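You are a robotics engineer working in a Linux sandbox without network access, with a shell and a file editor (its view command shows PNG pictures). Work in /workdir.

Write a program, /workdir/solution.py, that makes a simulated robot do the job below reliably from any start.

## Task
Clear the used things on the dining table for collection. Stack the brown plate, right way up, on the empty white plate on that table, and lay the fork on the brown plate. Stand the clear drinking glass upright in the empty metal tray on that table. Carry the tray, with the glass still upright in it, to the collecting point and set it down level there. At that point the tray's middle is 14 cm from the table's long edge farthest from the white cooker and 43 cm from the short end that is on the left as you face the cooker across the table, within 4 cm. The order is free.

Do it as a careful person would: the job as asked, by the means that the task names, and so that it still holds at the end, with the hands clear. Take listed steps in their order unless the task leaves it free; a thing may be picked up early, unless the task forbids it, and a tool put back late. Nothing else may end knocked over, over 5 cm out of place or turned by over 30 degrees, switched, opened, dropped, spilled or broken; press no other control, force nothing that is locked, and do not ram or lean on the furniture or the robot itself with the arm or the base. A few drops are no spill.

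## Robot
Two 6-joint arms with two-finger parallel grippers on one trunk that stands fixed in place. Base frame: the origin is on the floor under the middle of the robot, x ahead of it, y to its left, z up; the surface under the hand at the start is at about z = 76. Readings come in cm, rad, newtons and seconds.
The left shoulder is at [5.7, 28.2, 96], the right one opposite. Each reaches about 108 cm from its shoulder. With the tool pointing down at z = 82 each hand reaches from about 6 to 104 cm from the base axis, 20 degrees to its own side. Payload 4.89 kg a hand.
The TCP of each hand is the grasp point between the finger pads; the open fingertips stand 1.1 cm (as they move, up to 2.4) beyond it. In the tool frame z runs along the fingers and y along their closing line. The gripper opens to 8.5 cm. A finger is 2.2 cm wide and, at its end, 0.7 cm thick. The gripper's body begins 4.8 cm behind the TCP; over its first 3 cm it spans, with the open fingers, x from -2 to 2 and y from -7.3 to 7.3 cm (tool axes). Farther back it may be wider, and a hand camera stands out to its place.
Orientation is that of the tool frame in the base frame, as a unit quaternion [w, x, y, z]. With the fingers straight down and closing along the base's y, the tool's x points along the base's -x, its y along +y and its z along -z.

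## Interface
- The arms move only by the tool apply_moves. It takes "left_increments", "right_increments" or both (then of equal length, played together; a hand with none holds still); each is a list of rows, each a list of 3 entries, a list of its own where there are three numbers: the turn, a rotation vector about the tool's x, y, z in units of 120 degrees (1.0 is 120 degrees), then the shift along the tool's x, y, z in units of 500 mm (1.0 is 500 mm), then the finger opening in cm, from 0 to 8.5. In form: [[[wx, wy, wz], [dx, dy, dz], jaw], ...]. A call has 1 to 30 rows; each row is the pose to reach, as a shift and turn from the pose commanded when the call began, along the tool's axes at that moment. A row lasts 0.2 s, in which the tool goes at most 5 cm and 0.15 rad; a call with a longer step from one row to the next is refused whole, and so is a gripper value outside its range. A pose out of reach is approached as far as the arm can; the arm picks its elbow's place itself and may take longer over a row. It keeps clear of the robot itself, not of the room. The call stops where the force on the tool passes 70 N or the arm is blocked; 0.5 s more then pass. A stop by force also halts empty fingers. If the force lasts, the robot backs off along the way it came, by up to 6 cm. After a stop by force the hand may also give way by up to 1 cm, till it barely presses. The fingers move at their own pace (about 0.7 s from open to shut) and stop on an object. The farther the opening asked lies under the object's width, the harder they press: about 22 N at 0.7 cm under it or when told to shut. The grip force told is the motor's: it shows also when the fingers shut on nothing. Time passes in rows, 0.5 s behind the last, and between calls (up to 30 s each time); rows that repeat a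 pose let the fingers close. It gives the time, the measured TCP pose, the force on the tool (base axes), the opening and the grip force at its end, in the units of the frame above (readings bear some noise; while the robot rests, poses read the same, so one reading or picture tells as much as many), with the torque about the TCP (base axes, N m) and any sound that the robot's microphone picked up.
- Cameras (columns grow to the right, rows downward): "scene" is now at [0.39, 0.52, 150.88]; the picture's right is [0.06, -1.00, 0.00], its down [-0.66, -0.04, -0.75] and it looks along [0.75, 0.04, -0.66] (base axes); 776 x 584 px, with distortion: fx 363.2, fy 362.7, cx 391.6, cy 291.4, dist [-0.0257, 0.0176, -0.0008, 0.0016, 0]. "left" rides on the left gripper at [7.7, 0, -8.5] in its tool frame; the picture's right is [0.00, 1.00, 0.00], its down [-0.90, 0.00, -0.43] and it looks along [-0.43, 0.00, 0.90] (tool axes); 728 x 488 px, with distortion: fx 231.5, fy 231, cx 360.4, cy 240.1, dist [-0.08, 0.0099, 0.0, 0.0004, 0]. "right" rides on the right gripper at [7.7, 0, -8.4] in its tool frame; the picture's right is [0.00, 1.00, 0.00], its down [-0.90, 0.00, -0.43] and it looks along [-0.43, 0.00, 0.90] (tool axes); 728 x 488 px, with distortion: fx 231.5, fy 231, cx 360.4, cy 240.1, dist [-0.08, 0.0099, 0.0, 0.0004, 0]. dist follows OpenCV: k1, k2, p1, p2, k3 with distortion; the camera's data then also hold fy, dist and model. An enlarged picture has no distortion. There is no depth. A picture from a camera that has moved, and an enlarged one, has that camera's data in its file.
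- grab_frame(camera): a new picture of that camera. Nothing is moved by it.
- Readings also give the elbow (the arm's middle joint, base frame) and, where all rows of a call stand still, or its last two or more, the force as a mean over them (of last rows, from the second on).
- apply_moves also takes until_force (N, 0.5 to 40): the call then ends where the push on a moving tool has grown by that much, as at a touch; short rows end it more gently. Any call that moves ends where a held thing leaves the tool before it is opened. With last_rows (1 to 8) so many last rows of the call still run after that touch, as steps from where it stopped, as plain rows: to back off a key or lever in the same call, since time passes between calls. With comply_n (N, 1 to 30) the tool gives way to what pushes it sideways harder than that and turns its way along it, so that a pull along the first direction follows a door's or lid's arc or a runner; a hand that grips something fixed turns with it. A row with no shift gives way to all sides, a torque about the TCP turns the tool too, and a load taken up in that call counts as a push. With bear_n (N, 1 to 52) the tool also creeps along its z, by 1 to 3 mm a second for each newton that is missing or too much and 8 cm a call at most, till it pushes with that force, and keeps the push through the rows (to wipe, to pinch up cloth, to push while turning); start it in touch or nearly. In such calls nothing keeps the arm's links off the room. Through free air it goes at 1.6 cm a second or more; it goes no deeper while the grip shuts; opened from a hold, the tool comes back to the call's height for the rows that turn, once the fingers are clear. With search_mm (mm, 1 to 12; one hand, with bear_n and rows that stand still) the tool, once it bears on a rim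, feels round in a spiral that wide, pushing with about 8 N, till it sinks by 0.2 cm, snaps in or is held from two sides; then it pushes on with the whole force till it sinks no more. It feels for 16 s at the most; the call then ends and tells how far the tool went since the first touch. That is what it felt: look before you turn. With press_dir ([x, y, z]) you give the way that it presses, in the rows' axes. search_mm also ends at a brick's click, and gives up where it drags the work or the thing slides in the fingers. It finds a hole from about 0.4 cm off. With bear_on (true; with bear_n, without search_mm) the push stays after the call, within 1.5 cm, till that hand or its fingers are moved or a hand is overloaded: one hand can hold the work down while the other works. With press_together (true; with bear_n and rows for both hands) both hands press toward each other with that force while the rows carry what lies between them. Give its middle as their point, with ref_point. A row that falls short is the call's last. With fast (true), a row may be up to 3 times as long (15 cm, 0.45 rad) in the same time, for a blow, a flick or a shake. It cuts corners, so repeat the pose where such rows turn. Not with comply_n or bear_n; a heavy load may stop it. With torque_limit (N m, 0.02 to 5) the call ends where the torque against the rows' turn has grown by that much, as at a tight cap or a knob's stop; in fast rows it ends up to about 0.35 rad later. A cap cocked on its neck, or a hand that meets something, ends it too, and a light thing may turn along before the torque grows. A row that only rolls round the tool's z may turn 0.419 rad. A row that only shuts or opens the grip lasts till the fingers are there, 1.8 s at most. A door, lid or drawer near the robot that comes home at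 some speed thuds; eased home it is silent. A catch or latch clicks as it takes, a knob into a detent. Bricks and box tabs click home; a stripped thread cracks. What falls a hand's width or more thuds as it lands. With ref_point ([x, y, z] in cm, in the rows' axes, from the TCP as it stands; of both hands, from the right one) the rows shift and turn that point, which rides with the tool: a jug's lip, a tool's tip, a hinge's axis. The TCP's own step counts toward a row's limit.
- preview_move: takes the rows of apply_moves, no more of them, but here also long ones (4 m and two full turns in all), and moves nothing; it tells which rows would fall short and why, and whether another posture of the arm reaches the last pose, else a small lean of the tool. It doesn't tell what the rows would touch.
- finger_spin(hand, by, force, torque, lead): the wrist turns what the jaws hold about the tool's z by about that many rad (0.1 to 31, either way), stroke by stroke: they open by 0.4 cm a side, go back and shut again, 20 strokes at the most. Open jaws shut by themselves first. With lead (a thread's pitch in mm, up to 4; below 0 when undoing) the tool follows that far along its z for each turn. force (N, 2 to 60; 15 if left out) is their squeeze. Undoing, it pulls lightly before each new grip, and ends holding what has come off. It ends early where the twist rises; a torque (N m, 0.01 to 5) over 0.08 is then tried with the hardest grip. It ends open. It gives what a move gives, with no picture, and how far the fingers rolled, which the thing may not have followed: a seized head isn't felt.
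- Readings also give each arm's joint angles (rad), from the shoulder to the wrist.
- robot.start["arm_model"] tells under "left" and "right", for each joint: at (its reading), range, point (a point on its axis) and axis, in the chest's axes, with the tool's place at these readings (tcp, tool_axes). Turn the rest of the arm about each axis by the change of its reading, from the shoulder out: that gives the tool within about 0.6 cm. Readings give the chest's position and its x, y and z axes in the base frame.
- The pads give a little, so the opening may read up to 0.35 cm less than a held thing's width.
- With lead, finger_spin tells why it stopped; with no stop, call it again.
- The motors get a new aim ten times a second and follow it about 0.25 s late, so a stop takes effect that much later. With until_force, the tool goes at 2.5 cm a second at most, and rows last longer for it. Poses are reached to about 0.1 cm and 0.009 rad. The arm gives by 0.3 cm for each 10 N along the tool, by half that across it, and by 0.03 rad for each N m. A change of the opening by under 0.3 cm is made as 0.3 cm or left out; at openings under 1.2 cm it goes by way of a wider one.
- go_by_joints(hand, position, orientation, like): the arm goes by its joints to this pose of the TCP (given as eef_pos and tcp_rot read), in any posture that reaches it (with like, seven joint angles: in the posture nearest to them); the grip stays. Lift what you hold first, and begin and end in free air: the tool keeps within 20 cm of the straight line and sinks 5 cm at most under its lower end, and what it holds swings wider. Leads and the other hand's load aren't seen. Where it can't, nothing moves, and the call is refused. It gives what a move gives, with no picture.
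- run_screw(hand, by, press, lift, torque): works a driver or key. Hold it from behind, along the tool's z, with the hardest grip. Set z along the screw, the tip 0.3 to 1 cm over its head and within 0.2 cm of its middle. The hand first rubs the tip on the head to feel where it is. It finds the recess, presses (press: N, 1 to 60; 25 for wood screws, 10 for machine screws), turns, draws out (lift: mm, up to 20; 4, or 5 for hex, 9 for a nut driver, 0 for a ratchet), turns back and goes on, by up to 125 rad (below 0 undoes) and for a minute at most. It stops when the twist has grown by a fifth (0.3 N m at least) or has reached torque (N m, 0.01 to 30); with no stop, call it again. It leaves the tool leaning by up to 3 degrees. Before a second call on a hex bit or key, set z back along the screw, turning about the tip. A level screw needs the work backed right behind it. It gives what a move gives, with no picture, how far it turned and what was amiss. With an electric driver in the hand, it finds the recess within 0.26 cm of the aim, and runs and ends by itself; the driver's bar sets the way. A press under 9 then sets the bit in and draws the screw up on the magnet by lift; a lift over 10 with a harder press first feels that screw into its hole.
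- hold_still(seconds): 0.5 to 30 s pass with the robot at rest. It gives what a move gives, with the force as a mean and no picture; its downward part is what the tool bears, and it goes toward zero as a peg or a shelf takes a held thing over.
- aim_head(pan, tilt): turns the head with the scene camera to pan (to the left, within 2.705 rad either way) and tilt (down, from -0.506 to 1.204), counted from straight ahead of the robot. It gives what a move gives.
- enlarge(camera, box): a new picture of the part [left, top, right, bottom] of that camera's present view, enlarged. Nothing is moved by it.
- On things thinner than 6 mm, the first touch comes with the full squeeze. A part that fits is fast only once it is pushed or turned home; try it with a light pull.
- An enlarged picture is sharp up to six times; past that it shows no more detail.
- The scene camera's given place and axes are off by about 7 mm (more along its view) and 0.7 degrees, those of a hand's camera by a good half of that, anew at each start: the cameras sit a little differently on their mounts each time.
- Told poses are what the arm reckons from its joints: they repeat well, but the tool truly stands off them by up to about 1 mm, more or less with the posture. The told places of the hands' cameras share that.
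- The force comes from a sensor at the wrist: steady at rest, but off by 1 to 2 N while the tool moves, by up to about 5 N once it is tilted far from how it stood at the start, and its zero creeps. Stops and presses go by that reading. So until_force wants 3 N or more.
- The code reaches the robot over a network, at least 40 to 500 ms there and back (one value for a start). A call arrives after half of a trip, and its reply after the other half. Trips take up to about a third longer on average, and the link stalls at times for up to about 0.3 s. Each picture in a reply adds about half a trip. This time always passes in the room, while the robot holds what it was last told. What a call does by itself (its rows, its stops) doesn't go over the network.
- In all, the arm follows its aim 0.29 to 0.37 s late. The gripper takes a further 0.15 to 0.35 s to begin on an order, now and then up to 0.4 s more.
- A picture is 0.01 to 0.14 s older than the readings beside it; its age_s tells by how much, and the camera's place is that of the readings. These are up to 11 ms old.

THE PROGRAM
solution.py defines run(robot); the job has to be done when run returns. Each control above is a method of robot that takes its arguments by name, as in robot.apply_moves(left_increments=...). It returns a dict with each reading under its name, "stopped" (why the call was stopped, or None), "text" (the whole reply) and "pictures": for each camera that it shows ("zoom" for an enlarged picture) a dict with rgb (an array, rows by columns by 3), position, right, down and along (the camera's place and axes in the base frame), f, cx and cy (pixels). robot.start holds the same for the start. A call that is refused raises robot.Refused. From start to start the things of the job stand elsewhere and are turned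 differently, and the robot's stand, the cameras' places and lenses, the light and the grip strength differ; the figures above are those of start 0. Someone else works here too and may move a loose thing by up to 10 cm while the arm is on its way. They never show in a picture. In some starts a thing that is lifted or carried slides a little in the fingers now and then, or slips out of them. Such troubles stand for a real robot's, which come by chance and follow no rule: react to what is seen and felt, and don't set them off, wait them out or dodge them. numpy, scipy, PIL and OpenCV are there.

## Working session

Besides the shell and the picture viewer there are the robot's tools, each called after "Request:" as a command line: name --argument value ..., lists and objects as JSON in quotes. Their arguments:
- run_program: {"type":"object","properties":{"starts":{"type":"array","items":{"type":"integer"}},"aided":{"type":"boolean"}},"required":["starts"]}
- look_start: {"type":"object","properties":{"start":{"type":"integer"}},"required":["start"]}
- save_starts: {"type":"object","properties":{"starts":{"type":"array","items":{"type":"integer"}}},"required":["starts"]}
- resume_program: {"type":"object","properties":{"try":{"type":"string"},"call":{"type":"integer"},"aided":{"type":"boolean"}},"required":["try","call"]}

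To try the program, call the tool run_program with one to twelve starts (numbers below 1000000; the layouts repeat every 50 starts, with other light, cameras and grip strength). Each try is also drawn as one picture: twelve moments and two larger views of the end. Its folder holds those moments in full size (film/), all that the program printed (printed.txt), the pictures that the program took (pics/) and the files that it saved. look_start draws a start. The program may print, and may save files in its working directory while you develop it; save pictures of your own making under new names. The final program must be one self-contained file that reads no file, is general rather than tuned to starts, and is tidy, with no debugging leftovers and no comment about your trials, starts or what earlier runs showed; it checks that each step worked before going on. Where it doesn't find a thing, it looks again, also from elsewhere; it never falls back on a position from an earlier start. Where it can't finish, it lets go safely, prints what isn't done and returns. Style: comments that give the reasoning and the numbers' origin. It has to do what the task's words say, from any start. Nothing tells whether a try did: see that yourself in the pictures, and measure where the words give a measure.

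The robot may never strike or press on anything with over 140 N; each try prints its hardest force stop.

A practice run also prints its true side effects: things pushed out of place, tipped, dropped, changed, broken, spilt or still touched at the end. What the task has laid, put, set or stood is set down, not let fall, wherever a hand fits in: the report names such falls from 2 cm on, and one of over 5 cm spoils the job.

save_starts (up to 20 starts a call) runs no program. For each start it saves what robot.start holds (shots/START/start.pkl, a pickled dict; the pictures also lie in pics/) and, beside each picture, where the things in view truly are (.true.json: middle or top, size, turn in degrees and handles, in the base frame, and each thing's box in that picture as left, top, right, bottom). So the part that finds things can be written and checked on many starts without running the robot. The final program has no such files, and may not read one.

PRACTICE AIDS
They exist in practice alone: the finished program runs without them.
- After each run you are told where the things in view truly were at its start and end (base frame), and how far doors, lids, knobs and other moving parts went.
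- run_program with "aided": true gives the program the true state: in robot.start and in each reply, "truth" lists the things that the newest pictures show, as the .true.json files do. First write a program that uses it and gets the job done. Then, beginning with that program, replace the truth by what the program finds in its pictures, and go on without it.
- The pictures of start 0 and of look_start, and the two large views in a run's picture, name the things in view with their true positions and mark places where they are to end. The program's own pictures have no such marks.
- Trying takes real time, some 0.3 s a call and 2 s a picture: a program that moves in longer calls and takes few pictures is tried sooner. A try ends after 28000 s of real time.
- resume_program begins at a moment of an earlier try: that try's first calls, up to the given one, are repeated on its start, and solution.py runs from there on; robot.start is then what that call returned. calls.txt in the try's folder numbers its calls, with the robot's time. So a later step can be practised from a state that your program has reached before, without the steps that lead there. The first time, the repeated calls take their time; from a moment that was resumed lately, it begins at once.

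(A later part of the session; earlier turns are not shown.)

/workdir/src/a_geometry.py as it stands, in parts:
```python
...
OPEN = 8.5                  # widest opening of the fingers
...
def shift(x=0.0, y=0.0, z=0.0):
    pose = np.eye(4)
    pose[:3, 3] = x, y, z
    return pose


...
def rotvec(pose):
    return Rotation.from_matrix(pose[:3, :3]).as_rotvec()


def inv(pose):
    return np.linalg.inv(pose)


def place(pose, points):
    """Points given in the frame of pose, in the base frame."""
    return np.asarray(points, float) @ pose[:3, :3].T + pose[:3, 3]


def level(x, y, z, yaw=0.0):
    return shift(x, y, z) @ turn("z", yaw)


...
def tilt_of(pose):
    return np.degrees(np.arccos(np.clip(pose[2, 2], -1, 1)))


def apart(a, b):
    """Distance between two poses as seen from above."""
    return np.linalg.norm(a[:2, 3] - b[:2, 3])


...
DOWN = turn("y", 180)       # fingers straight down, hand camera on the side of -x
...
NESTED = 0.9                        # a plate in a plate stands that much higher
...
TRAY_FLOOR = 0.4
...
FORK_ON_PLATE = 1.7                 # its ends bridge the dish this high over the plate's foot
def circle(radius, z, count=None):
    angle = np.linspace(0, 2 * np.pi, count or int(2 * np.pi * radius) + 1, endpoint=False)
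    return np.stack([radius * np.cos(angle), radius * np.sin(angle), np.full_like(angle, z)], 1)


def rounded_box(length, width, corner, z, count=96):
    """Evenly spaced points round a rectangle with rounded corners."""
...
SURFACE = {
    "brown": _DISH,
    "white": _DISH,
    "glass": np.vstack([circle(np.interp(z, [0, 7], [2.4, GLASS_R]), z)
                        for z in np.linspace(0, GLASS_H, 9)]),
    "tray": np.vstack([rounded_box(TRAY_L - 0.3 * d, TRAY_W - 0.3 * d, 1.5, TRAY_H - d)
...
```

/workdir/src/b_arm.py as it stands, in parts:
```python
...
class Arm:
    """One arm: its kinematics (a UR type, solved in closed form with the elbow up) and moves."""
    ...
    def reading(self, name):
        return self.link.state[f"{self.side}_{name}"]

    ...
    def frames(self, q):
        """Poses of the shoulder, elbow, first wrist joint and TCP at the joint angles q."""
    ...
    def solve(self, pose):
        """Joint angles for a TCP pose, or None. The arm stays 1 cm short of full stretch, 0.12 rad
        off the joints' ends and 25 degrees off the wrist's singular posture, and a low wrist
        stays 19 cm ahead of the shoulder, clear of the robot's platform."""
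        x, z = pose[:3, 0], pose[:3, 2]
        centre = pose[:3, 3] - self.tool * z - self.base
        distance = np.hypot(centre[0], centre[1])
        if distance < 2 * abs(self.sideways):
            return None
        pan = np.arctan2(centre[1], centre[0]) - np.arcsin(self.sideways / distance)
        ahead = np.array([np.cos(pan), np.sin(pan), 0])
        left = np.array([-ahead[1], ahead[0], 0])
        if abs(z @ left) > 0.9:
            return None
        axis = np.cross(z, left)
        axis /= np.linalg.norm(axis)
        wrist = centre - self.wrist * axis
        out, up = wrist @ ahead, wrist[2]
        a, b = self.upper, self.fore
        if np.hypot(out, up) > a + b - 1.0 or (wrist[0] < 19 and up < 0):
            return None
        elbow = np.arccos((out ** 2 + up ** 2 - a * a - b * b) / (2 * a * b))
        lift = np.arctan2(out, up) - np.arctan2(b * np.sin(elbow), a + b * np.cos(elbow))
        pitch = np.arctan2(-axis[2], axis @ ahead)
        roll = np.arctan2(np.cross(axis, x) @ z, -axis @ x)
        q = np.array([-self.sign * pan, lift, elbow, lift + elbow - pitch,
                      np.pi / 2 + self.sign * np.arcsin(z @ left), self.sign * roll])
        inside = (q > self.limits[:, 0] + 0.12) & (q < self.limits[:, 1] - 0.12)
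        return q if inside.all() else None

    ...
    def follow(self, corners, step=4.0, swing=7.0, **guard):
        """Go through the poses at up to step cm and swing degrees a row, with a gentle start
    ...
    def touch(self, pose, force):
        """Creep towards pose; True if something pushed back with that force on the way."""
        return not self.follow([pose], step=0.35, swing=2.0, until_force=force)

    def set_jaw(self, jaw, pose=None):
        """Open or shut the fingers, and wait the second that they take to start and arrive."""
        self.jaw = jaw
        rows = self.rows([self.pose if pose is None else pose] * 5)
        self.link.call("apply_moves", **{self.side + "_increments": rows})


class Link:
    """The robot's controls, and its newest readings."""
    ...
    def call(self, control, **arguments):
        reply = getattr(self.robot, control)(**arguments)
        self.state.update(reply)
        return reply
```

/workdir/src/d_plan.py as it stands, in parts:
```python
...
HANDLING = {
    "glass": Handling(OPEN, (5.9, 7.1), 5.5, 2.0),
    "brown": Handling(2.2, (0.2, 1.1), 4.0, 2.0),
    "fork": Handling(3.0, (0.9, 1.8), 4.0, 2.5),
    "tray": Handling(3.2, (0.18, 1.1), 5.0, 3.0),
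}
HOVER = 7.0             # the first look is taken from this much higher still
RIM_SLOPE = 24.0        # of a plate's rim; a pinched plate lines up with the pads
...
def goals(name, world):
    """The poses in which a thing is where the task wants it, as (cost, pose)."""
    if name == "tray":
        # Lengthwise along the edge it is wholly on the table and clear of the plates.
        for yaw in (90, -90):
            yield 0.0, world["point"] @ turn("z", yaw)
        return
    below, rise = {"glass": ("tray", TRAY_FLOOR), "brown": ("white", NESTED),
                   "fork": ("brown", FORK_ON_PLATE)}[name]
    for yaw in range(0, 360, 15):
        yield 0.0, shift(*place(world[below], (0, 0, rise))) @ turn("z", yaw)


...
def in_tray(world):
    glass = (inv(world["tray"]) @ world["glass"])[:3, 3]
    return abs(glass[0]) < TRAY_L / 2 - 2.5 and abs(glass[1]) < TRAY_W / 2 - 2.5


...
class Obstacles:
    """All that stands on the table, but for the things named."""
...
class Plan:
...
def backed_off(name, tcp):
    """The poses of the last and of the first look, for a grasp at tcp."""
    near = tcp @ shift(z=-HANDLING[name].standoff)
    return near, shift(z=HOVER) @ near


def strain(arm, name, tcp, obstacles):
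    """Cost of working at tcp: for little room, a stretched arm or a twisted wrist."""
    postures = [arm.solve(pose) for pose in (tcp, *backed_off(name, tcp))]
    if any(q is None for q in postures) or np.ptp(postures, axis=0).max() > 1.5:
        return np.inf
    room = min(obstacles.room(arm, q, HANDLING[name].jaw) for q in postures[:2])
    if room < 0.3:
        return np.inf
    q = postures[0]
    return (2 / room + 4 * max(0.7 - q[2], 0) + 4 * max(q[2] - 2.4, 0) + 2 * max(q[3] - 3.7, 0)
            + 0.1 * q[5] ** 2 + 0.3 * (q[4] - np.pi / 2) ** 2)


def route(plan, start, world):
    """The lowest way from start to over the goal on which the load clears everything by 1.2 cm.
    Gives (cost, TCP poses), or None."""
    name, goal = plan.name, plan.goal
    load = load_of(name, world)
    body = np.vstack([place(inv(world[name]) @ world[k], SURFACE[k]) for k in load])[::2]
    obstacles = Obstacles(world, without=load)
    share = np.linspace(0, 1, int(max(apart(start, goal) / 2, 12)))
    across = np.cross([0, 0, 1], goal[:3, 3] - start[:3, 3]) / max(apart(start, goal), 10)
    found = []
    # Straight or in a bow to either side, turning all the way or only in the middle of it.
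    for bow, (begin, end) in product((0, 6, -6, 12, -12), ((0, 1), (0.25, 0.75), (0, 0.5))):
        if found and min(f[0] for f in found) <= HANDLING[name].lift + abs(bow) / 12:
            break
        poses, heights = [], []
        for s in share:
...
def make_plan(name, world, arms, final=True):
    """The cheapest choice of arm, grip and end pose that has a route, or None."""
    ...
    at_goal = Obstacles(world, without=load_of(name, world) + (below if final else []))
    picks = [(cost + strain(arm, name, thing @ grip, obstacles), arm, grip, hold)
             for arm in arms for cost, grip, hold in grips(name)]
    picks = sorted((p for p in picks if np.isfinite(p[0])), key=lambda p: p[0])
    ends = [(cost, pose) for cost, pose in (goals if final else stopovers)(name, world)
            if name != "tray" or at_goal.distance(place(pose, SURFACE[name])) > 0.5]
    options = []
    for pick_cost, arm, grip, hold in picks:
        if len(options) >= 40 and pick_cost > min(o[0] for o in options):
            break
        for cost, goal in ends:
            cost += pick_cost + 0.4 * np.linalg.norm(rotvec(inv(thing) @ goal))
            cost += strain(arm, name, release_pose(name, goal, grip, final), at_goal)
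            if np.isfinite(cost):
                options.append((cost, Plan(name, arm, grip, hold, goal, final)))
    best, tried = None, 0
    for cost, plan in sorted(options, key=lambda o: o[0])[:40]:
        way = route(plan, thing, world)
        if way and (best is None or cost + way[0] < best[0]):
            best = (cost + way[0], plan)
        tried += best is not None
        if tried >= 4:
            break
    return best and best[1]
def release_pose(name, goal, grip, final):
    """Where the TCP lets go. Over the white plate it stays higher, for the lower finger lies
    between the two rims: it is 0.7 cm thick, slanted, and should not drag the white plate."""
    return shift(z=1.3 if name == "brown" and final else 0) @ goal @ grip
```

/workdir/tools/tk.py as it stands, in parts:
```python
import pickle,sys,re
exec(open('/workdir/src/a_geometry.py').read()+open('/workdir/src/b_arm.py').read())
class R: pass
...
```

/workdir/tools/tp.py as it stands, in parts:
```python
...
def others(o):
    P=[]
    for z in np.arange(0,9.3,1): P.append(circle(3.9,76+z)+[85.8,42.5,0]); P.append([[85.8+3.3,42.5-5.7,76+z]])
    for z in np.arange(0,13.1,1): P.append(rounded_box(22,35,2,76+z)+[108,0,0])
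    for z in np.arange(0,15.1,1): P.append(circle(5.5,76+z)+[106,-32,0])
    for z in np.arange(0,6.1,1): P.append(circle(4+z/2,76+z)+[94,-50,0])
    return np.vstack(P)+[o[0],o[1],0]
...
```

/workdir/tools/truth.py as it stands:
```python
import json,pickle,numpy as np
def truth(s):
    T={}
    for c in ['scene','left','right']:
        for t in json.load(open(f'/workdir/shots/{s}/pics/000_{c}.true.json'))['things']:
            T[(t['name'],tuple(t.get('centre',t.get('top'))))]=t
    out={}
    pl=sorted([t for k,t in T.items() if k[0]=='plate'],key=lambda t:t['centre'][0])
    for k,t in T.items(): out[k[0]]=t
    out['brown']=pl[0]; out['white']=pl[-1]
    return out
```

```bash
cd /workdir; python3 - <<'E'
s=open('src/b_arm.py').read()
s=s.replace("abs(z @ left) > 0.9:","abs(z @ left) > 0.93:").replace("and 25 degrees off","and 21 degrees off")
open('src/b_arm.py','w').write(s)
s=open('src/d_plan.py').read()
s=s.replace('''    obstacles = Obstacles(world, without=load)
    share''','''    # What stands right beside the start or the goal (the mug's handle, by the white plate) is
    # passed closely whatever the height, so it gives no reason to carry higher.
    ends = cKDTree(np.vstack([place(start, body), place(goal, body)])[:, :2])
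    others = world["others"][ends.query(world["others"][:, :2])[0] > 2.0]
    obstacles = Obstacles({**world, "others": others}, without=load)
    share''')
s=s.replace('''        for cost, goal in ends:
            cost += pick_cost + 0.4 * np.linalg.norm(rotvec(inv(thing) @ goal))
            cost += strain(arm, name, release_pose(name, goal, grip, final), at_goal)
            if np.isfinite(cost):
                options.append((cost, Plan(name, arm, grip, hold, goal, final)))
''','''        costs = [pick_cost + cost + 0.4 * np.linalg.norm(rotvec(inv(thing) @ goal))
                 + strain(arm, name, release_pose(name, goal, grip, final), at_goal)
                 for cost, goal in ends]
        options += [(costs[k], Plan(name, arm, grip, hold, ends[k][1], final))
                    for k in np.argsort(costs)[:2] if np.isfinite(costs[k])]
''').replace("len(options) >= 40 and pick_cost > min(o[0] for o in options)","len(options) >= 30 and pick_cost > min(o[0] for o in options)")
open('src/d_plan.py','w').write(s)
s=open('tools/tp.py').read()
s=s.replace("P.append(circle(3.9,76+z)+[85.8,42.5,0]); P.append([[85.8+3.3,42.5-5.7,76+z]])","P.append(circle(3.9,76+z)+[84.9,44.1,0]); P.append([[88.65,37.6,76+z]])")
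open('tools/tp.py','w').write(s)
E
(python3 tools/tp.py 0 25 > /tmp/p1.txt 2>&1 &  python3 tools/tp.py 25 50 > /tmp/p2.txt 2>&1; wait); cat /tmp/p1.txt /tmp/p2.txt | cut -d'|' -f2 | tr '\n' ';'; grep -h NONE /tmp/p1.txt /tmp/p2.txt
```

```text
 b r t58 a-37>-0 r5.0 h3.9 ; b l t58 a-60>-45 r5.0 h4.0 ; b l t58 a-60>-35 r5.0 h4.0 ; b r t58 a-30>-0 r5.0 h4.0 ; b l t58 a-60>-45 r5.0 h4.0 ; b r t58 a-30>-0 r5.0 h4.0 ; b l t58 a-60>-45 r5.0 h4.0 ; b r t58 a-36>-10 r5.0 h4.0 ; b r t58 a-30>-0 r5.0 h4.0 ; b l t58 a-69>-35 r5.0 h4.0 ; b l t58 a-76>-40 r5.0 h4.0 ; b r t58 a-30>-0 r5.0 h4.0 ; b l t58 a-60>-45 r5.0 h4.0 ; b r t58 a-8>10 r5.0 h3.9 ; b l t58 a-70>-40 r5.0 h4.0 ; b r t58 a-33>-5 r5.0 h4.0 ; b l t58 a-70>-40 r5.0 h4.0 ; b r t58 a-30>-0 r5.0 h4.0 ; b r t58 a-45>-10 r5.0 h4.0 ; b r t58 a-35>5 r5.0 h4.0 ; b l t58 a-60>-45 r5.0 h4.0 ; b l t58 a-63>-45 r5.0 h4.0 ; b l t58 a-70>-40 r5.0 h4.0 ; b l t58 a-60>-45 r5.0 h4.0 ; b r t58 a-30>-0 r5.0 h4.0 ; b l t58 a-60>-45 r5.0 h4.0 ; b l t58 a-55>-45 r5.0 h4.0 ; b l t58 a-60>-45 r5.0 h4.0 ; b r t58 a-16>5 r5.0 h3.9 ; b r t58 a0>-0 r5.0 h4.0 ; b l t58 a-68>-35 r5.0 h3.9 ; b l t58 a-60>-45 r5.0 h4.0 ; b l t58 a-70>-40 r5.0 h4.0 ; b l t58 a-56>-35 r5.0 h4.0 ; b r t58 a-8>10 r5.0 h4.0 ; b r t58 a-30>-0 r5.0 h4.0 ; b r t58 a-40>5 r5.0 h4.0 ; b r t58 a-30>-0 r5.0 h4.0 ; b r t58 a-40>5 r5.0 h4.0 ; b l t58 a-66>-45 r5.0 h4.0 ; b r t58 a3>15 r5.0 h4.0 ; b l t58 a-69>-40 r5.0 h3.9 ; b r t58 a-40>5 r5.0 h4.0 ; b l t58 a-63>-40 r5.0 h4.0 ; b l t58 a-65>-40 r5.0 h3.9 ; b r t58 a1>15 r5.0 h4.0 ; b r t58 a-30>-0 r5.0 h4.0 ; b l t58 a-63>-40 r5.0 h4.0 ; b r t58 a-30>-0 r5.0 h4.0 ; b r t58 a-30>-0 r5.0 h4.0 ;
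```

```bash
cd /workdir; python3 - <<'E'
s=open('src/d_plan.py').read()
s=s.replace("+ 0.1 * q[5] ** 2 +","+ 4 * max(q[0] - 0.6, 0) + 0.1 * q[5] ** 2 +")
s=s.replace('''    below, rise = {"glass": ("tray", TRAY_FLOOR), "brown": ("white", NESTED),
                   "fork": ("brown", FORK_ON_PLATE)}[name]
''','''    below, rise = RESTS_ON[name]
''').replace('''HOVER = 7.0 ''','''RESTS_ON = {"glass": ("tray", TRAY_FLOOR), "brown": ("white", NESTED), "fork": ("brown", FORK_ON_PLATE)}
HOVER = 7.0 ''')
open('src/d_plan.py','w').write(s)
E
cat > src/e_job.py <<'E'


# ---------------------------------------------------------------------------- the job

WORDS = {"glass": "the glass is not upright in the tray",
         "brown": "the brown plate is not stacked on the white plate",
         "fork": "the fork is not on the brown plate",
         "tray": "the tray is not at the collecting point"}


def open_steps(world):
    """The steps that the survey doesn't show as done, in the order in which they are taken:
    the glass first, for it is tall and easily upset; the tray last, for the brown plate lies
    on the collecting point."""
    def both(a, b):
        return a in world and b in world

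    done = {
        "glass": both("glass", "tray") and in_tray(world) and tilt_of(world["glass"]) < 10,
        "brown": both("brown", "white") and apart(world["brown"], world["white"]) < 1.5,
        "fork": both("fork", "brown") and apart(world["fork"], world["brown"]) < 3.0,
        "tray": "tray" in world and apart(world["tray"], world["point"]) < 2.0,
    }
    return [name for name in done if not done[name]]


class Job:
    def __init__(self, robot):
        self.link = Link(robot)
        self.arms = [Arm(self.link, "left"), Arm(self.link, "right")]
        self.eyes = Eyes(self.link, self.arms)
        self.world = {}

    def run(self):
        for arm in self.arms:
            arm.follow([parking(arm)])
        for _ in range(14):
            self.world = self.eyes.survey()
            todo = open_steps(self.world)
            if not todo:
                return []
            plan = self.choose(todo)
            if plan is None:
                return todo
            self.carry_out(plan)
        return open_steps(self.eyes.survey())

    def choose(self, todo):
        waits_for = {"fork": "brown", "tray": "glass"}
        ready = [name for name in todo if waits_for.get(name) not in todo]
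        for final, name in product((True, False), ready):
            plan = make_plan(name, self.world, self.arms, final)
            if plan:
                return plan
        return None

    def carry_out(self, plan):
        arm, name = plan.arm, plan.name
        plan = self.approach(plan)
        if plan and self.take(plan) and self.carry(plan):
            self.set_down(plan)
        self.withdraw(arm, name)
        self.travel(arm, parking(arm), OPEN)

    def travel(self, arm, target, jaw):
        """Bring the empty hand to target, evenly in its joints, in an arch where things are near."""
        obstacles = Obstacles(self.world)
        start, end = arm.joints, arm.solve(target)
        share = np.linspace(0, 1, int(np.abs(end - start).max() / 0.1) + 3)[1:]
        arm.jaw = jaw
        best = None
        for arch in (0, 4, 8, 14):
            path = [shift(z=arch * np.sin(np.pi * s) ** 0.5) @ arm.frames(start + s * (end - start))[3]
                    for s in share[:-1]]
            postures = [arm.solve(pose) for pose in path] if arch else start + share[:-1, None] * (end - start)
            if all(q is not None for q in postures):
                room = min(obstacles.room(arm, q, OPEN) for q in postures)
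                if best is None or room > best[0] + 0.3:
                    best = (room, path)
                if room > 3:
                    break
        return arm.follow(best[1] + [target], step=4.5, swing=8.0)

    def approach(self, plan):
        arm, name = plan.arm, plan.name
        for _ in range(4):
            hover = backed_off(name, self.world[name] @ plan.grip)[1]
            self.travel(arm, hover, OPEN if name == "fork" else HANDLING[name].jaw)
            moved = self.look_at(arm, name, "hover")
            if moved is None:
                return None
            if moved < 3:
                arm.jaw = HANDLING[name].jaw
                arm.follow([backed_off(name, self.world[name] @ plan.grip)[0]], step=2.5)
                moved = self.look_at(arm, name, "near")
                if moved is not None and moved < 1:
                    return plan
                arm.follow([shift(z=HOVER) @ arm.pose])
                if moved is None:
                    return None
            plan = make_plan(name, self.world, [arm], plan.final)
            if plan is None:
                return None
        return None

    def look_at(self, arm, name, tag):
        seen = self.eyes.close(arm, name, self.world, tag)
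        if seen is None:
            return None
        ends = SURFACE[name][::7]
        moved = np.linalg.norm(place(seen, ends) - place(self.world[name], ends), axis=1).max()
        self.world[name] = seen
        return moved

    def take(self, plan):
        arm, name = plan.arm, plan.name
        tcp = self.world[name] @ plan.grip
        if not arm.follow([tcp @ shift(z=-3.0)], step=1.0, until_force=6):
            return False
        if not arm.follow([tcp], step=0.5, until_force=6):
            if np.linalg.norm(arm.pose[:3, 3] - tcp[:3, 3]) > 0.6:
                return False
        arm.set_jaw(0.0)
        self.eyes.note(arm, name, "shut")
        return self.holds(plan)

    def holds(self, plan):
        low, high = HANDLING[plan.name].held
        return low <= plan.arm.gap <= high

    def carry(self, plan):
        arm, name = plan.arm, plan.name
        if plan.final and name in RESTS_ON:
            below, rise = RESTS_ON[name]
        way = route(plan, self.world[name], self.world)
        if way is None:
            return False
        path = way[1]
        ok = arm.follow([shift(z=1.5) @ arm.pose, path[0]], step=1.2, swing=3.0)
        self.eyes.note(arm, name, "lifted")
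        half = len(path) // 2
        for k, part in enumerate((path[1:half], path[half:])):
            if not (ok and self.holds(plan)):
                return False
            ok = arm.follow(part, step=2.2, swing=5.0)
            self.eyes.note(arm, name, f"way{k}")
        if ok and plan.final and name in RESTS_ON:
            self.look_at(arm, below, "goal")
            plan.goal[:3, 3] = place(self.world[below], (0, 0, rise))
            over = plan.goal @ plan.hold
            over[2, 3] = arm.pose[2, 3]
            ok = arm.follow([over], step=1.5)
        return ok and self.holds(plan)

    def set_down(self, plan):
        arm, name = plan.arm, plan.name
        tcp = release_pose(name, plan.goal, plan.grip, plan.final)
        if name == "brown":
            arm.follow([shift(z=1.5) @ tcp], step=1.0, swing=3.0)
            arm.touch(tcp, 9)
        else:
            arm.follow([shift(z=1.5) @ tcp], step=0.5, until_force=4)
            arm.touch(shift(z=-1.5) @ tcp, 4)
        self.eyes.note(arm, name, "down")
        self.world[name] = plan.goal

    def withdraw(self, arm, name):
        if name == "brown" and arm.jaw == 0:
            arm.set_jaw(1.5, arm.pose @ shift(y=-0.55))
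        else:
            arm.set_jaw(HANDLING[name].jaw)
        near, hover = backed_off(name, arm.pose)
        arm.follow([near], step=0.8)
        self.eyes.note(arm, name, "out")
        arm.follow([hover])


def parking(arm):
    """Out of the head camera's way, with the hand camera over that side's table corner."""
    return shift(52, 52 * arm.sign, 108) @ DOWN


def run(robot):
    left_over = Job(robot).run()
    for name in left_over:
        print("Not done:", WORDS[name])
    if not left_over:
        print("Done.")
E
cat > dev/truth_eyes.py <<'E'


import pickle
_LOG=[]; _N=[0]
_call=Link.call
def _logged(self,control,**kw):
    _N[0]+=1
    r=_call(self,control,**kw)
    e={k:v for k,v in r.items() if k not in('pictures',)}
    e['n']=_N[0]; e['control']=control; e['kw']={k:(v if 'increments' not in k else len(v)) for k,v in kw.items()}
    e['cams']={c:{k:v for k,v in p.items() if k!='rgb'} for c,p in r.get('pictures',{}).items()}
    e['tag']=getattr(self,'tag',None)
    e['state']={k:v for k,v in self.state.items() if k not in('pictures','truth','text','arm_model')}
    _LOG.append(e); pickle.dump(_LOG,open('log.pkl','wb'))
    if r.get('stopped') and 'as much as was asked' not in r['stopped']: print('  STOP',_N[0],r['stopped'][:90])
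    return r
Link.call=_logged
def _others(o):
    P=[]
    for z in np.arange(0,9.3,1): P.append(circle(3.9,76+z)+[84.9,44.1,0]); P.append([[88.65,37.6,76+z]])
    for z in np.arange(0,13.1,1): P.append(rounded_box(22,35,2,76+z)+[108,0,0])
    for z in np.arange(0,15.1,1): P.append(circle(5.5,76+z)+[106,-32,0])
    for z in np.arange(0,6.1,1): P.append(circle(4+z/2,76+z)+[94,-50,0])
    return np.vstack(P)+[o[0],o[1],0]
def _things(r):
    T=r['truth']; T=T if isinstance(T,list) else T['things']
    out={}; pl=[t for t in T if t['name']=='plate']
    for t in T:
        k={'fork':'fork','glass':'glass','baking tin':'tray','dinner place':'place'}.get(t['name'])
        if k: out[k]=t
    if len(pl)==2: out['brown'],out['white']=pl
    return out
class Eyes:
    def __init__(s,link,arms): s.link=link; s.arms=arms; s.first=True; s.T={}
    def zoom(s,P,half,tag):
        c=s.scene; d=np.asarray(P)-c['position']; u=c['cx']+c['f']*(d@c['right'])/(d@c['along']); v=c['cy']+c['f']*(d@c['down'])/(d@c['along'])
        h=half*c['f']/(d@c['along']); s.link.tag=tag
        r=s.link.call('enlarge',camera='scene',box=[int(u-h),int(v-h*.75),int(u+h),int(v+h*.75)]); s.take(r,tag); return r
    def take(s,r,tag):
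        for k,t in _things(r).items():
            if k in s.T and k!='place' and k!=getattr(s,'cur',None) and not (k=='glass' and getattr(s,'cur',None)=='tray'):
                d=np.linalg.norm(np.array(t['centre'])-s.T[k]['centre'])
                if d>0.8: print('  MOVED',k,tag,s.T[k]['centre'],s.T[k]['yaw'],'->',t['centre'],t['yaw'],t['tilt'])
            s.T[k]=t
    def pose(s,k):
        t=s.T[k]; return level(*t['centre'][:2],t['centre'][2]-t['size'][2]/2,t['yaw'])
    def survey(s):
        s.link.tag='survey'; s.cur=None
        if s.first:
            s.link.call('aim_head',pan=0.0,tilt=0.8)
            s.link.tag='park'
            for a in('left','right'): s.take(s.link.call('grab_frame',camera=a),'park')
            s.link.tag='survey'
            r=s.link.call('grab_frame',camera='scene'); s.scene=r['pictures']['scene']; s.take(r,'survey'); s.first=False
        s.zoom([70,24,76],36,'survey'); s.zoom([70,-24,76],36,'survey')
        w={k:s.pose(k) for k in s.T if k!='place'}
        o=np.array(s.T['place']['top'][:2])-[65,30]
        w['others']=_others(o); w['corner']=level(48+o[0],65+o[1],76); w['point']=w['corner']@shift(14,-43)
        return w
    def close(s,arm,name,world,tag):
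        s.link.tag=f'{name}:{tag}'
        if tag!='goal': s.cur=None
        s.take(s.link.call('grab_frame',camera=arm.side),s.link.tag)
        P=s.pose(name)
        if name in('glass','brown','white'): P[:3,:3]=world[name][:3,:3]
        return P
    def note(s,arm,name,tag):
        s.cur=name
        if tag in('shut',): return
        s.zoom(arm.pose[:3,3],24,f'{name}:{tag}')
        if tag in('lifted','way0') or name=='tray': s.take(s.link.call('grab_frame',camera=arm.side),tag)
        t=s.T[name]; rel=(inv(arm.pose)@np.r_[t['centre'],1])[:3]
        print(name,tag,'t',s.link.state['clock'],'rel',np.round(rel,1),'tilt',t['tilt'],'gap',arm.gap,'Fz',arm.reading('force')[2])
E
cat > build.sh <<'E'
#!/bin/bash
cd /workdir
case $1 in
 truth) cat src/a_geometry.py src/b_arm.py dev/truth_eyes.py src/d_plan.py src/e_job.py > solution.py;;
 dev) cat src/a_geometry.py src/b_arm.py src/c_eyes.py src/d_plan.py src/e_job.py dev/logger.py > solution.py;;
 final) cat src/a_geometry.py src/b_arm.py src/c_eyes.py src/d_plan.py src/e_job.py > solution.py;;
esac
python3 -m py_compile solution.py && wc -l solution.py; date
E
chmod +x build.sh; ./build.sh truth
```

```text
775 solution.py
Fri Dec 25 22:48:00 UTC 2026
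```

Request:
run_program --starts '[0,3]' --aided true

```text
start 0: the program ran to its end; ended at 158 s after 122 calls; force stops 0; side effects: none; picture: runs/009_start0/film.png
truly, at the start (base frame, cm): plate middle [58.8, 18.2, 77.4], turned -97.0 degrees; plate middle [86.0, 26.0, 77.4], turned -90.0 degrees; fork middle [74.7, -4.5, 76.4], turned 7.0 degrees; glass middle [86.8, 4.5, 80.7], turned -109.0 degrees; baking tin middle [77.6, -23.1, 78.2], turned 4.0 degrees; dinner place top [65.0, 30.0, 76.0], turned -90.0 degrees; mug middle [85.8, 42.5, 80.6], turned -60.0 degrees; green napkin middle [65.2, -48.1, 76.1], its own corners [[51.3, -37.4, 76.1], [54.2, -61.2, 76.1], [78.2, -58.5, 76.1], [75.3, -34.8, 76.6]], 100% lying open
truly, at the end (base frame, cm): plate middle [85.9, 26.1, 78.3], turned -60.0 degrees; plate middle [86.0, 26.0, 77.4], turned -90.0 degrees; fork middle [85.9, 26.1, 79.3], turned 0.0 degrees; glass middle [62.0, 22.0, 81.1], turned -19.0 degrees; baking tin middle [62.0, 22.0, 78.2], turned 90.0 degrees; dinner place top [65.0, 30.0, 76.0], turned -90.0 degrees; green napkin middle [65.2, -48.1, 76.1], its own corners [[51.3, -37.4, 76.1], [54.2, -61.2, 76.1], [78.2, -58.5, 76.1], [75.3, -34.8, 76.6]], 100% lying open; mug middle [85.8, 42.5, 80.6], turned -60.0 degrees
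  MOVED glass glass:near [86.8, 4.5, 80.7] -109.0 -> [88.1, -3.6, 80.7] -108.0 0
glass lifted t 29.4 rel [0.8 0.  2.8] tilt 0 gap 6.55 Fz -1.6
glass way0 t 32.0 rel [ 0.7 -0.   2.8] tilt 1 gap 6.55 Fz -1.3
glass way1 t 34.9 rel [0.8 0.  2.8] tilt 1 gap 6.55 Fz -1.4
glass down t 39.1 rel [0.7 0.  2.8] tilt 0 gap 6.55 Fz 0.1
glass out t 43.9 rel [ 0.7 -0.   8.4] tilt 0 gap 8.5 Fz -0.7
brown lifted t 62.7 rel [ 0.  -3.4 10.3] tilt 1 gap 0.35 Fz -4.8
brown way0 t 65.8 rel [ 0.  -3.4 10.3] tilt 2 gap 0.35 Fz -5.0
brown way1 t 68.8 rel [ 0.  -3.4 10.3] tilt 2 gap 0.35 Fz -5.0
brown down t 73.8 rel [ 0.  -3.6 10.3] tilt 5 gap 0.35 Fz -2.6
brown out t 77.8 rel [ 0.  -2.7 14.4] tilt 0 gap 1.48 Fz -1.3
fork lifted t 98.0 rel [-2.1 -0.   2. ] tilt 1 gap 1.4 Fz -0.9
fork way0 t 100.8 rel [-2.  -0.1  2. ] tilt 0 gap 1.4 Fz -0.4
fork way1 t 104.0 rel [-2. -0.  2.] tilt 0 gap 1.4 Fz 0.1
fork down t 109.1 rel [-2. -0.  2.] tilt 0 gap 1.4 Fz 1.7
fork out t 113.6 rel [-2.  -0.   6.1] tilt 3 gap 3.0 Fz -0.3
tray lifted t 134.8 rel [-0.  -9.   2.7] tilt 0 gap 0.31 Fz -3.5
tray way0 t 138.7 rel [-0.1 -9.   2.8] tilt 1 gap 0.31 Fz -3.7
tray way1 t 142.4 rel [ 0.  -9.   2.8] tilt 0 gap 0.31 Fz -3.1
tray down t 146.8 rel [-0.  -9.   2.7] tilt 0 gap 0.27 Fz -2.4
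tray out t 151.9 rel [-0.  -8.8  7.7] tilt 0 gap 3.2 Fz -0.3
Done.

start 3: the program ran to its end; ended at 145 s after 117 calls; force stops 0; side effects: none; picture: runs/009_start3/film.png
truly, at the start (base frame, cm): plate middle [60.0, 11.0, 77.4], turned -90.0 degrees; plate middle [86.0, 21.0, 77.4], turned -90.0 degrees; fork middle [64.0, -6.1, 76.4], turned -90.0 degrees; glass middle [80.8, -10.5, 80.7], turned 90.0 degrees; baking tin middle [72.9, -29.0, 78.2], turned -166.0 degrees; dinner place top [65.0, 25.0, 76.0], turned -90.0 degrees; mug middle [85.8, 37.5, 80.6], turned -60.0 degrees; green napkin middle [65.2, -53.1, 76.1], its own corners [[51.3, -42.4, 76.1], [54.2, -66.2, 76.1], [78.2, -63.5, 76.1], [75.3, -39.8, 76.6]], 100% lying open
truly, at the end (base frame, cm): plate middle [86.3, 21.0, 78.3], turned -59.0 degrees; plate middle [86.0, 21.0, 77.4], turned -90.0 degrees; fork middle [86.3, 21.0, 79.2], turned -60.0 degrees; glass middle [62.3, 17.1, 81.1], turned 162.0 degrees; baking tin middle [62.2, 17.1, 78.2], turned -90.0 degrees; dinner place top [65.0, 25.0, 76.0], turned -90.0 degrees; green napkin middle [65.2, -53.1, 76.1], its own corners [[51.3, -42.4, 76.1], [54.2, -66.2, 76.1], [78.2, -63.5, 76.1], [75.3, -39.8, 76.6]], 100% lying open
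glass lifted t 21.9 rel [ 0.8 -0.1  2.7] tilt 1 gap 6.72 Fz -1.4
glass way0 t 24.2 rel [ 0.8 -0.1  2.7] tilt 1 gap 6.72 Fz -1.2
glass way1 t 26.7 rel [ 0.6 -0.1  2.8] tilt 1 gap 6.69 Fz -0.8
glass down t 30.8 rel [ 0.5 -0.1  2.9] tilt 1 gap 6.69 Fz 0.9
glass out t 35.5 rel [ 0.7 -0.1  8.5] tilt 0 gap 8.51 Fz 0.1
brown lifted t 53.4 rel [-0.1 -3.4 10.4] tilt 1 gap 0.35 Fz -4.8
brown way0 t 56.0 rel [-0.2 -3.3 11.1] tilt 1 gap 0.35 Fz -4.1
brown way1 t 58.7 rel [-0.2 -3.2 11. ] tilt 1 gap 0.35 Fz -3.3
brown down t 63.7 rel [-0.1 -3.8 10.8] tilt 4 gap 0.35 Fz 0.3
brown out t 67.8 rel [-0.2 -3.  14.8] tilt 0 gap 1.47 Fz 0.1
fork lifted t 87.2 rel [-1.9  0.   2.1] tilt 1 gap 1.41 Fz -1.4
fork way0 t 89.9 rel [-2.  0.  2.] tilt 0 gap 1.41 Fz 0.4
fork way1 t 93.2 rel [-1.9  0.1  2. ] tilt 0 gap 1.41 Fz 0.0
fork down t 98.1 rel [-2.  -0.   2.1] tilt 1 gap 1.41 Fz 1.2
fork out t 102.6 rel [-2. -0.  6.] tilt 1 gap 3.01 Fz -0.5
tray lifted t 123.2 rel [-0.  -9.   2.7] tilt 0 gap 0.29 Fz -3.4
tray way0 t 126.8 rel [-0.1 -8.9  3.3] tilt 1 gap 0.32 Fz -3.7
tray way1 t 131.0 rel [-0.  -8.9  3.4] tilt 0 gap 0.32 Fz -3.1
tray down t 134.7 rel [-0.1 -8.9  3.2] tilt 0 gap 0.29 Fz -2.4
tray out t 139.7 rel [-0.1 -9.   8.3] tilt 0 gap 3.2 Fz 0.0
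Done.
```

```bash
cd /workdir; python3 - <<'E'
s=open('dev/truth_eyes.py').read()
s=s.replace("import pickle\n","import pickle\ndef _p(*a): print(*a,file=open('notes.txt','a'))\n").replace("print('  STOP'","_p('  STOP'").replace("print('  MOVED'","_p('  MOVED'").replace("print(name,tag,'t'","_p(name,tag,_N[0],'t'")
s=s.replace("        w={k:s.pose(k) for k in s.T if k!='place'}\n","        w={k:s.pose(k) for k in s.T if k!='place'}\n        _p('survey',_N[0],{k:(t['centre'],t['tilt']) for k,t in s.T.items() if k!='place' and t['tilt']>4})\n")
open('dev/truth_eyes.py','w').write(s)
E
cat > tools/odd.py <<'E'
import sys,re,glob,numpy as np
for d in sorted(glob.glob(f'/workdir/runs/{sys.argv[1]}_start*'),key=lambda d:int(d.split('start')[1])):
    print('==',d.split('/')[-1]); prev=None
    for l in open(d+'/notes.txt'):
        l=l.rstrip()
        m=re.match(r'(\w+) (\w+) (\d+) t \S+ rel \[(.*?)\] tilt (\d+)',l)
        if not m:
            if not l.endswith('{}'): print(l[:200])
            continue
        rel=np.array(m[4].split(),float)
        if m[2]=='lifted': prev=None
        if (m[2]!='out' and prev is not None and np.linalg.norm(rel-prev)>(0.45 if m[2]!='down' else 0.8)) or int(m[5])>(6 if m[2]=='down' else 3): print(l,'' if prev is None else np.round(rel-prev,1))
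        prev=rel
E
./build.sh truth
```

```text
777 solution.py
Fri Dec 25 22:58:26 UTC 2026
```

Request:
run_program --starts '[1,2,4,5,6,7,8,9,10,11,12,13]' --aided true

```text
start 1: the program ran to its end; ended at 208 s after 140 calls; force stops 0; side effects: napkin was pushed out of place; picture: runs/010_start1/film.png
truly, at the start (base frame, cm): plate middle [65.0, 16.0, 77.4], turned -90.0 degrees; plate middle [91.0, 26.0, 77.4], turned -90.0 degrees; fork middle [76.7, -0.2, 76.4], turned -10.0 degrees; glass middle [80.0, -10.8, 80.7], turned 42.0 degrees; baking tin middle [75.9, -35.1, 78.3], turned -176.0 degrees; dinner place top [70.0, 30.0, 76.0], turned -90.0 degrees; green napkin middle [70.2, -48.1, 76.1], its own corners [[56.3, -37.4, 76.1], [59.2, -61.2, 76.1], [83.2, -58.5, 76.1], [80.3, -34.8, 76.6]], 100% lying open
truly, at the end (base frame, cm): plate middle [90.6, 26.0, 78.3], turned -81.0 degrees; plate middle [90.9, 25.9, 77.4], turned -89.0 degrees; fork middle [90.6, 25.9, 79.2], turned -15.0 degrees; glass middle [68.1, 22.1, 81.2], turned 131.0 degrees; baking tin middle [67.4, 22.0, 78.4], turned -90.0 degrees; dinner place top [70.0, 30.0, 76.0], turned -90.0 degrees
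Done.

start 2: the program ran to its end; ended at 191 s after 137 calls; force stops 0; side effects: napkin was pushed out of place; picture: runs/010_start2/film.png
truly, at the start (base frame, cm): plate middle [63.1, 16.0, 77.4], turned 170.0 degrees; plate middle [91.0, 26.0, 77.4], turned -90.0 degrees; fork middle [77.1, -0.5, 76.4], turned -170.0 degrees; glass middle [84.4, -9.6, 80.7], turned -68.0 degrees; baking tin middle [69.4, -28.6, 78.3], turned -10.0 degrees; dinner place top [70.0, 30.0, 76.0], turned -90.0 degrees; mug middle [90.8, 42.5, 80.6], turned -60.0 degrees; green napkin middle [70.2, -48.1, 76.1], its own corners [[56.3, -37.5, 76.1], [59.2, -61.2, 76.1], [83.2, -58.5, 76.1], [80.3, -34.8, 76.6]], 100% lying open
truly, at the end (base frame, cm): plate middle [90.9, 26.3, 78.3], turned -164.0 degrees; plate middle [91.0, 26.0, 77.4], turned -90.0 degrees; fork middle [91.0, 26.4, 79.3], turned -180.0 degrees; glass middle [67.1, 21.9, 81.1], turned 24.0 degrees; baking tin middle [67.2, 21.9, 78.2], turned 90.0 degrees; dinner place top [70.0, 30.0, 76.0], turned -90.0 degrees
Done.

start 4: the program ran to its end; ended at 151 s after 117 calls; force stops 0; side effects: napkin was pushed out of place; picture: runs/010_start4/film.png
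truly, at the start (base frame, cm): plate middle [65.0, 21.0, 77.4], turned -90.0 degrees; plate middle [91.0, 31.0, 77.4], turned -90.0 degrees; fork middle [69.1, 2.5, 76.4], turned 159.0 degrees; glass middle [93.8, 9.3, 80.7], turned -99.0 degrees; baking tin middle [78.6, -24.9, 78.3], turned 171.0 degrees; dinner place top [70.0, 35.0, 76.0], turned -90.0 degrees; mug middle [90.8, 47.5, 80.6], turned -60.0 degrees; green napkin middle [70.2, -43.1, 76.1], its own corners [[56.3, -32.5, 76.1], [59.2, -56.2, 76.1], [83.2, -53.5, 76.1], [80.3, -29.8, 76.6]], 100% lying open
truly, at the end (base frame, cm): plate middle [90.8, 31.2, 78.3], turned -72.0 degrees; plate middle [91.0, 31.1, 77.4], turned -91.0 degrees; fork middle [90.8, 31.3, 79.2], turned 150.0 degrees; glass middle [67.1, 27.1, 81.3], turned -5.0 degrees; baking tin middle [67.1, 27.1, 78.4], turned -90.0 degrees; dinner place top [70.0, 35.0, 76.0], turned -90.0 degrees
Done.

start 5: the program ran to its end; ended at 205 s after 131 calls; force stops 0; side effects: napkin was pushed out of place; picture: runs/010_start5/film.png
truly, at the start (base frame, cm): plate middle [60.0, 11.0, 77.4], turned -90.0 degrees; plate middle [86.0, 21.0, 77.4], turned -90.0 degrees; fork middle [64.5, -12.6, 76.4], turned 94.0 degrees; glass middle [75.1, -9.8, 80.7], turned -143.0 degrees; baking tin middle [63.0, -34.1, 78.3], turned -175.0 degrees; dinner place top [65.0, 25.0, 76.0], turned -90.0 degrees; green napkin middle [65.2, -53.1, 76.1], its own corners [[51.3, -42.5, 76.0], [54.2, -66.2, 76.1], [78.2, -63.5, 76.1], [75.3, -39.8, 76.6]], 100% lying open
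truly, at the end (base frame, cm): plate middle [85.9, 21.2, 78.3], turned -59.0 degrees; plate middle [86.0, 21.0, 77.4], turned -90.0 degrees; fork middle [85.9, 21.2, 79.3], turned 105.0 degrees; glass middle [62.2, 17.0, 81.4], turned -65.0 degrees; baking tin middle [62.2, 16.9, 78.5], turned -90.0 degrees; dinner place top [65.0, 25.0, 76.0], turned -90.0 degrees
Done.

start 6: the program ran to its end; ended at 155 s after 117 calls; force stops 0; side effects: none; picture: runs/010_start6/film.png
truly, at the start (base frame, cm): plate middle [65.0, 16.0, 77.4], turned -90.0 degrees; plate middle [91.0, 26.0, 77.4], turned -90.0 degrees; fork middle [69.0, -1.1, 76.4], turned -90.0 degrees; glass middle [85.8, -3.9, 80.7], turned 108.0 degrees; baking tin middle [69.0, -27.5, 78.3], turned -156.0 degrees; dinner place top [70.0, 30.0, 76.0], turned -90.0 degrees
truly, at the end (base frame, cm): plate middle [90.7, 26.4, 78.3], turned -73.0 degrees; plate middle [91.0, 26.2, 77.4], turned -92.0 degrees; fork middle [90.5, 27.0, 79.3], turned -60.0 degrees; glass middle [67.0, 22.0, 81.1], turned 172.0 degrees; baking tin middle [67.0, 22.0, 78.2], turned -90.0 degrees; dinner place top [70.0, 30.0, 76.0], turned -90.0 degrees; green napkin middle [70.2, -48.1, 76.1], its own corners [[56.3, -37.4, 76.1], [59.2, -61.2, 76.1], [83.2, -58.5, 76.1], [80.3, -34.8, 76.6]], 100% lying open
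Done.

start 7: the program ran to its end; ended at 181 s after 134 calls; force stops 0; side effects: none; picture: runs/010_start7/film.png
truly, at the start (base frame, cm): plate middle [57.1, 15.7, 77.4], turned -176.0 degrees; plate middle [86.0, 21.0, 77.4], turned -90.0 degrees; fork middle [66.2, -7.6, 76.4], turned 34.0 degrees; glass middle [88.2, -3.9, 80.7], turned -31.0 degrees; baking tin middle [58.9, -31.5, 78.3], turned 87.0 degrees; dinner place top [65.0, 25.0, 76.0], turned -90.0 degrees; green napkin middle [65.2, -53.1, 76.1], its own corners [[51.3, -42.5, 76.0], [54.2, -66.2, 76.1], [78.2, -63.5, 76.1], [75.3, -39.8, 76.6]], 100% lying open; bowl middle [94.0, -55.0, 79.1], turned -90.0 degrees; milk jug middle [106.1, -35.1, 83.5], turned -120.0 degrees
truly, at the end (base frame, cm): plate middle [85.7, 21.4, 78.3], turned -133.0 degrees; plate middle [86.0, 21.1, 77.4], turned -91.0 degrees; fork middle [85.7, 21.3, 79.2], turned 15.0 degrees; glass middle [62.1, 17.1, 81.1], turned -30.0 degrees; baking tin middle [62.1, 17.1, 78.2], turned 90.0 degrees; dinner place top [65.0, 25.0, 76.0], turned -90.0 degrees; green napkin middle [65.2, -53.1, 76.1], its own corners [[51.3, -42.5, 76.1], [54.2, -66.2, 76.1], [78.2, -63.5, 76.1], [75.3, -39.8, 76.6]], 100% lying open
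Done.

start 8: the program ran to its end; ended at 149 s after 117 calls; force stops 0; side effects: napkin was pushed out of place; picture: runs/010_start8/film.png
truly, at the start (base frame, cm): plate middle [60.0, 16.0, 77.4], turned -90.0 degrees; plate middle [86.0, 26.0, 77.4], turned -90.0 degrees; fork middle [74.8, -6.2, 76.4], turned -88.0 degrees; glass middle [87.7, -13.8, 80.7], turned 115.0 degrees; baking tin middle [72.1, -29.7, 78.3], turned 2.0 degrees; dinner place top [65.0, 30.0, 76.0], turned -90.0 degrees; mug middle [85.8, 42.5, 80.6], turned -60.0 degrees
truly, at the end (base frame, cm): plate middle [86.1, 26.2, 78.3], turned -59.0 degrees; plate middle [86.0, 26.0, 77.4], turned -90.0 degrees; fork middle [86.1, 26.2, 79.2], turned -60.0 degrees; glass middle [62.2, 22.0, 81.1], turned -152.0 degrees; baking tin middle [62.1, 22.1, 78.2], turned 90.0 degrees; dinner place top [65.0, 30.0, 76.0], turned -90.0 degrees; mug middle [85.8, 42.5, 80.6], turned -60.0 degrees
Done.

start 9: the program ran to its end; ended at 146 s after 117 calls; force stops 0; side effects: none; picture: runs/010_start9/film.png
truly, at the start (base frame, cm): plate middle [59.2, 13.8, 77.4], turned -109.0 degrees; plate middle [86.0, 26.0, 77.4], turned -90.0 degrees; fork middle [79.5, -3.9, 76.4], turned 6.0 degrees; glass middle [76.8, -11.4, 80.7], turned 168.0 degrees; baking tin middle [58.0, -24.5, 78.3], turned 81.0 degrees; dinner place top [65.0, 30.0, 76.0], turned -90.0 degrees; green napkin middle [65.2, -48.1, 76.1], its own corners [[51.3, -37.5, 76.1], [54.2, -61.2, 76.1], [78.2, -58.5, 76.1], [75.3, -34.8, 76.6]], 100% lying open; mug middle [85.8, 42.5, 80.6], turned -60.0 degrees; bowl middle [94.0, -50.0, 79.1], turned -90.0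 degrees; milk jug middle [106.1, -30.1, 83.5], turned -120.0 degrees
truly, at the end (base frame, cm): plate middle [85.7, 25.7, 78.3], turned -87.0 degrees; plate middle [86.0, 26.0, 77.4], turned -90.0 degrees; fork middle [85.7, 25.7, 79.3], turned 0.0 degrees; glass middle [62.2, 22.0, 81.1], turned 173.0 degrees; baking tin middle [62.1, 22.0, 78.2], turned 90.0 degrees; dinner place top [65.0, 30.0, 76.0], turned -90.0 degrees; green napkin middle [65.2, -48.1, 76.1], its own corners [[51.3, -37.4, 76.1], [54.2, -61.2, 76.1], [78.2, -58.5, 76.1], [75.3, -34.8, 76.6]], 100% lying open; mug middle [85.8, 42.5, 80.6], turned -60.0 degrees
Done.

start 10: the program ran to its end; ended at 167 s after 117 calls; force stops 0; side effects: none; picture: runs/010_start10/film.png
truly, at the start (base frame, cm): plate middle [53.8, 18.8, 77.4], turned 84.0 degrees; plate middle [81.0, 21.0, 77.4], turned -90.0 degrees; fork middle [56.9, -9.0, 76.4], turned -20.0 degrees; glass middle [76.4, -9.8, 80.7], turned -152.0 degrees; baking tin middle [56.5, -33.1, 78.3], turned -110.0 degrees; dinner place top [60.0, 25.0, 76.0], turned -90.0 degrees; green napkin middle [60.2, -53.1, 76.1], its own corners [[46.3, -42.4, 76.1], [49.2, -66.2, 76.1], [73.2, -63.5, 76.1], [70.3, -39.8, 76.6]], 100% lying open; mug middle [80.8, 37.5, 80.6], turned -60.0 degrees; bowl middle [89.0, -55.0, 79.1], turned -90.0 degrees; milk jug middle [101.1, -35.1, 83.5], turned -120.0 degrees
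truly, at the end (base frame, cm): plate middle [80.7, 20.7, 78.3], turned 116.0 degrees; plate middle [81.0, 21.0, 77.4], turned -90.0 degrees; fork middle [80.6, 20.7, 79.3], turned -15.0 degrees; glass middle [57.1, 17.0, 81.1], turned -129.0 degrees; baking tin middle [57.1, 17.0, 78.2], turned -90.0 degrees; dinner place top [60.0, 25.0, 76.0], turned -90.0 degrees; green napkin middle [60.2, -53.1, 76.1], its own corners [[46.3, -42.5, 76.1], [49.2, -66.2, 76.1], [73.2, -63.5, 76.1], [70.3, -39.8, 76.6]], 100% lying open; mug middle [80.8, 37.5, 80.6], turned -60.0 degrees
Done.

start 11: the program ran to its end; ended at 207 s after 117 calls; force stops 0; side effects: napkin was pushed out of place; picture: runs/010_start11/film.png
truly, at the start (base frame, cm): plate middle [60.0, 16.0, 77.4], turned -90.0 degrees; plate middle [86.0, 26.0, 77.4], turned -90.0 degrees; fork middle [66.5, -3.2, 76.4], turned -152.0 degrees; glass middle [88.2, 7.6, 80.7], turned -82.0 degrees; baking tin middle [66.1, -27.3, 78.3], turned -9.0 degrees; dinner place top [65.0, 30.0, 76.0], turned -90.0 degrees; mug middle [85.8, 42.5, 80.6], turned -60.0 degrees; green napkin middle [65.2, -48.1, 76.1], its own corners [[51.3, -37.4, 76.1], [54.2, -61.2, 76.1], [78.2, -58.5, 76.1], [75.3, -34.8, 76.6]], 100% lying open
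truly, at the end (base frame, cm): plate middle [86.0, 26.2, 78.3], turned -59.0 degrees; plate middle [86.0, 26.0, 77.4], turned -90.0 degrees; fork middle [86.1, 26.2, 79.2], turned -165.0 degrees; glass middle [62.2, 22.0, 81.1], turned 9.0 degrees; baking tin middle [62.1, 22.1, 78.2], turned 90.0 degrees; dinner place top [65.0, 30.0, 76.0], turned -90.0 degrees; mug middle [85.8, 42.5, 80.6], turned -60.0 degrees
Done.

start 12: the program ran to its end; ended at 149 s after 117 calls; force stops 0; side effects: none; picture: runs/010_start12/film.png
truly, at the start (base frame, cm): plate middle [65.0, 21.0, 77.4], turned -90.0 degrees; plate middle [91.0, 31.0, 77.4], turned -90.0 degrees; fork middle [81.2, -2.5, 76.4], turned -104.0 degrees; glass middle [92.8, -7.4, 80.7], turned -65.0 degrees; baking tin middle [64.3, -14.5, 78.2], turned -80.0 degrees; dinner place top [70.0, 35.0, 76.0], turned -90.0 degrees; green napkin middle [70.2, -43.1, 76.1], its own corners [[56.3, -32.5, 76.1], [59.2, -56.2, 76.1], [83.2, -53.5, 76.1], [80.3, -29.8, 76.6]], 100% lying open; mug middle [90.8, 47.5, 80.6], turned -60.0 degrees; bowl middle [99.0, -45.0, 79.1], turned -90.0 degrees
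truly, at the end (base frame, cm): plate middle [90.6, 31.1, 78.3], turned -75.0 degrees; plate middle [90.9, 31.0, 77.4], turned -89.0 degrees; fork middle [90.5, 31.0, 79.3], turned -60.0 degrees; glass middle [67.1, 26.9, 81.1], turned -70.0 degrees; baking tin middle [67.1, 26.9, 78.2], turned -90.0 degrees; dinner place top [70.0, 35.0, 76.0], turned -90.0 degrees; green napkin middle [70.2, -43.1, 76.1], its own corners [[56.3, -32.5, 76.1], [59.2, -56.2, 76.1], [83.2, -53.5, 76.1], [80.3, -29.8, 76.6]], 100% lying open
Done.

start 13: the program ran to its end; ended at 189 s after 122 calls; force stops 0; side effects: napkin was pushed out of place; picture: runs/010_start13/film.png
truly, at the start (base frame, cm): plate middle [64.8, 4.9, 77.4], turned -168.0 degrees; plate middle [91.0, 21.0, 77.4], turned -90.0 degrees; fork middle [81.6, -11.2, 76.4], turned 6.0 degrees; glass middle [92.5, 1.8, 80.7], turned -78.0 degrees; baking tin middle [82.4, -32.4, 78.3], turned -89.0 degrees; dinner place top [70.0, 25.0, 76.0], turned -90.0 degrees; green napkin middle [70.2, -53.1, 76.1], its own corners [[56.3, -42.5, 76.1], [59.2, -66.2, 76.1], [83.2, -63.5, 76.1], [80.3, -39.8, 76.6]], 100% lying open
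truly, at the end (base frame, cm): plate middle [90.8, 21.2, 78.3], turned -152.0 degrees; plate middle [91.0, 21.0, 77.4], turned -90.0 degrees; fork middle [90.8, 21.1, 79.3], turned 0.0 degrees; glass middle [67.1, 17.0, 81.1], turned -76.0 degrees; baking tin middle [67.1, 17.0, 78.2], turned -90.0 degrees; dinner place top [70.0, 25.0, 76.0], turned -90.0 degrees
Done.
```

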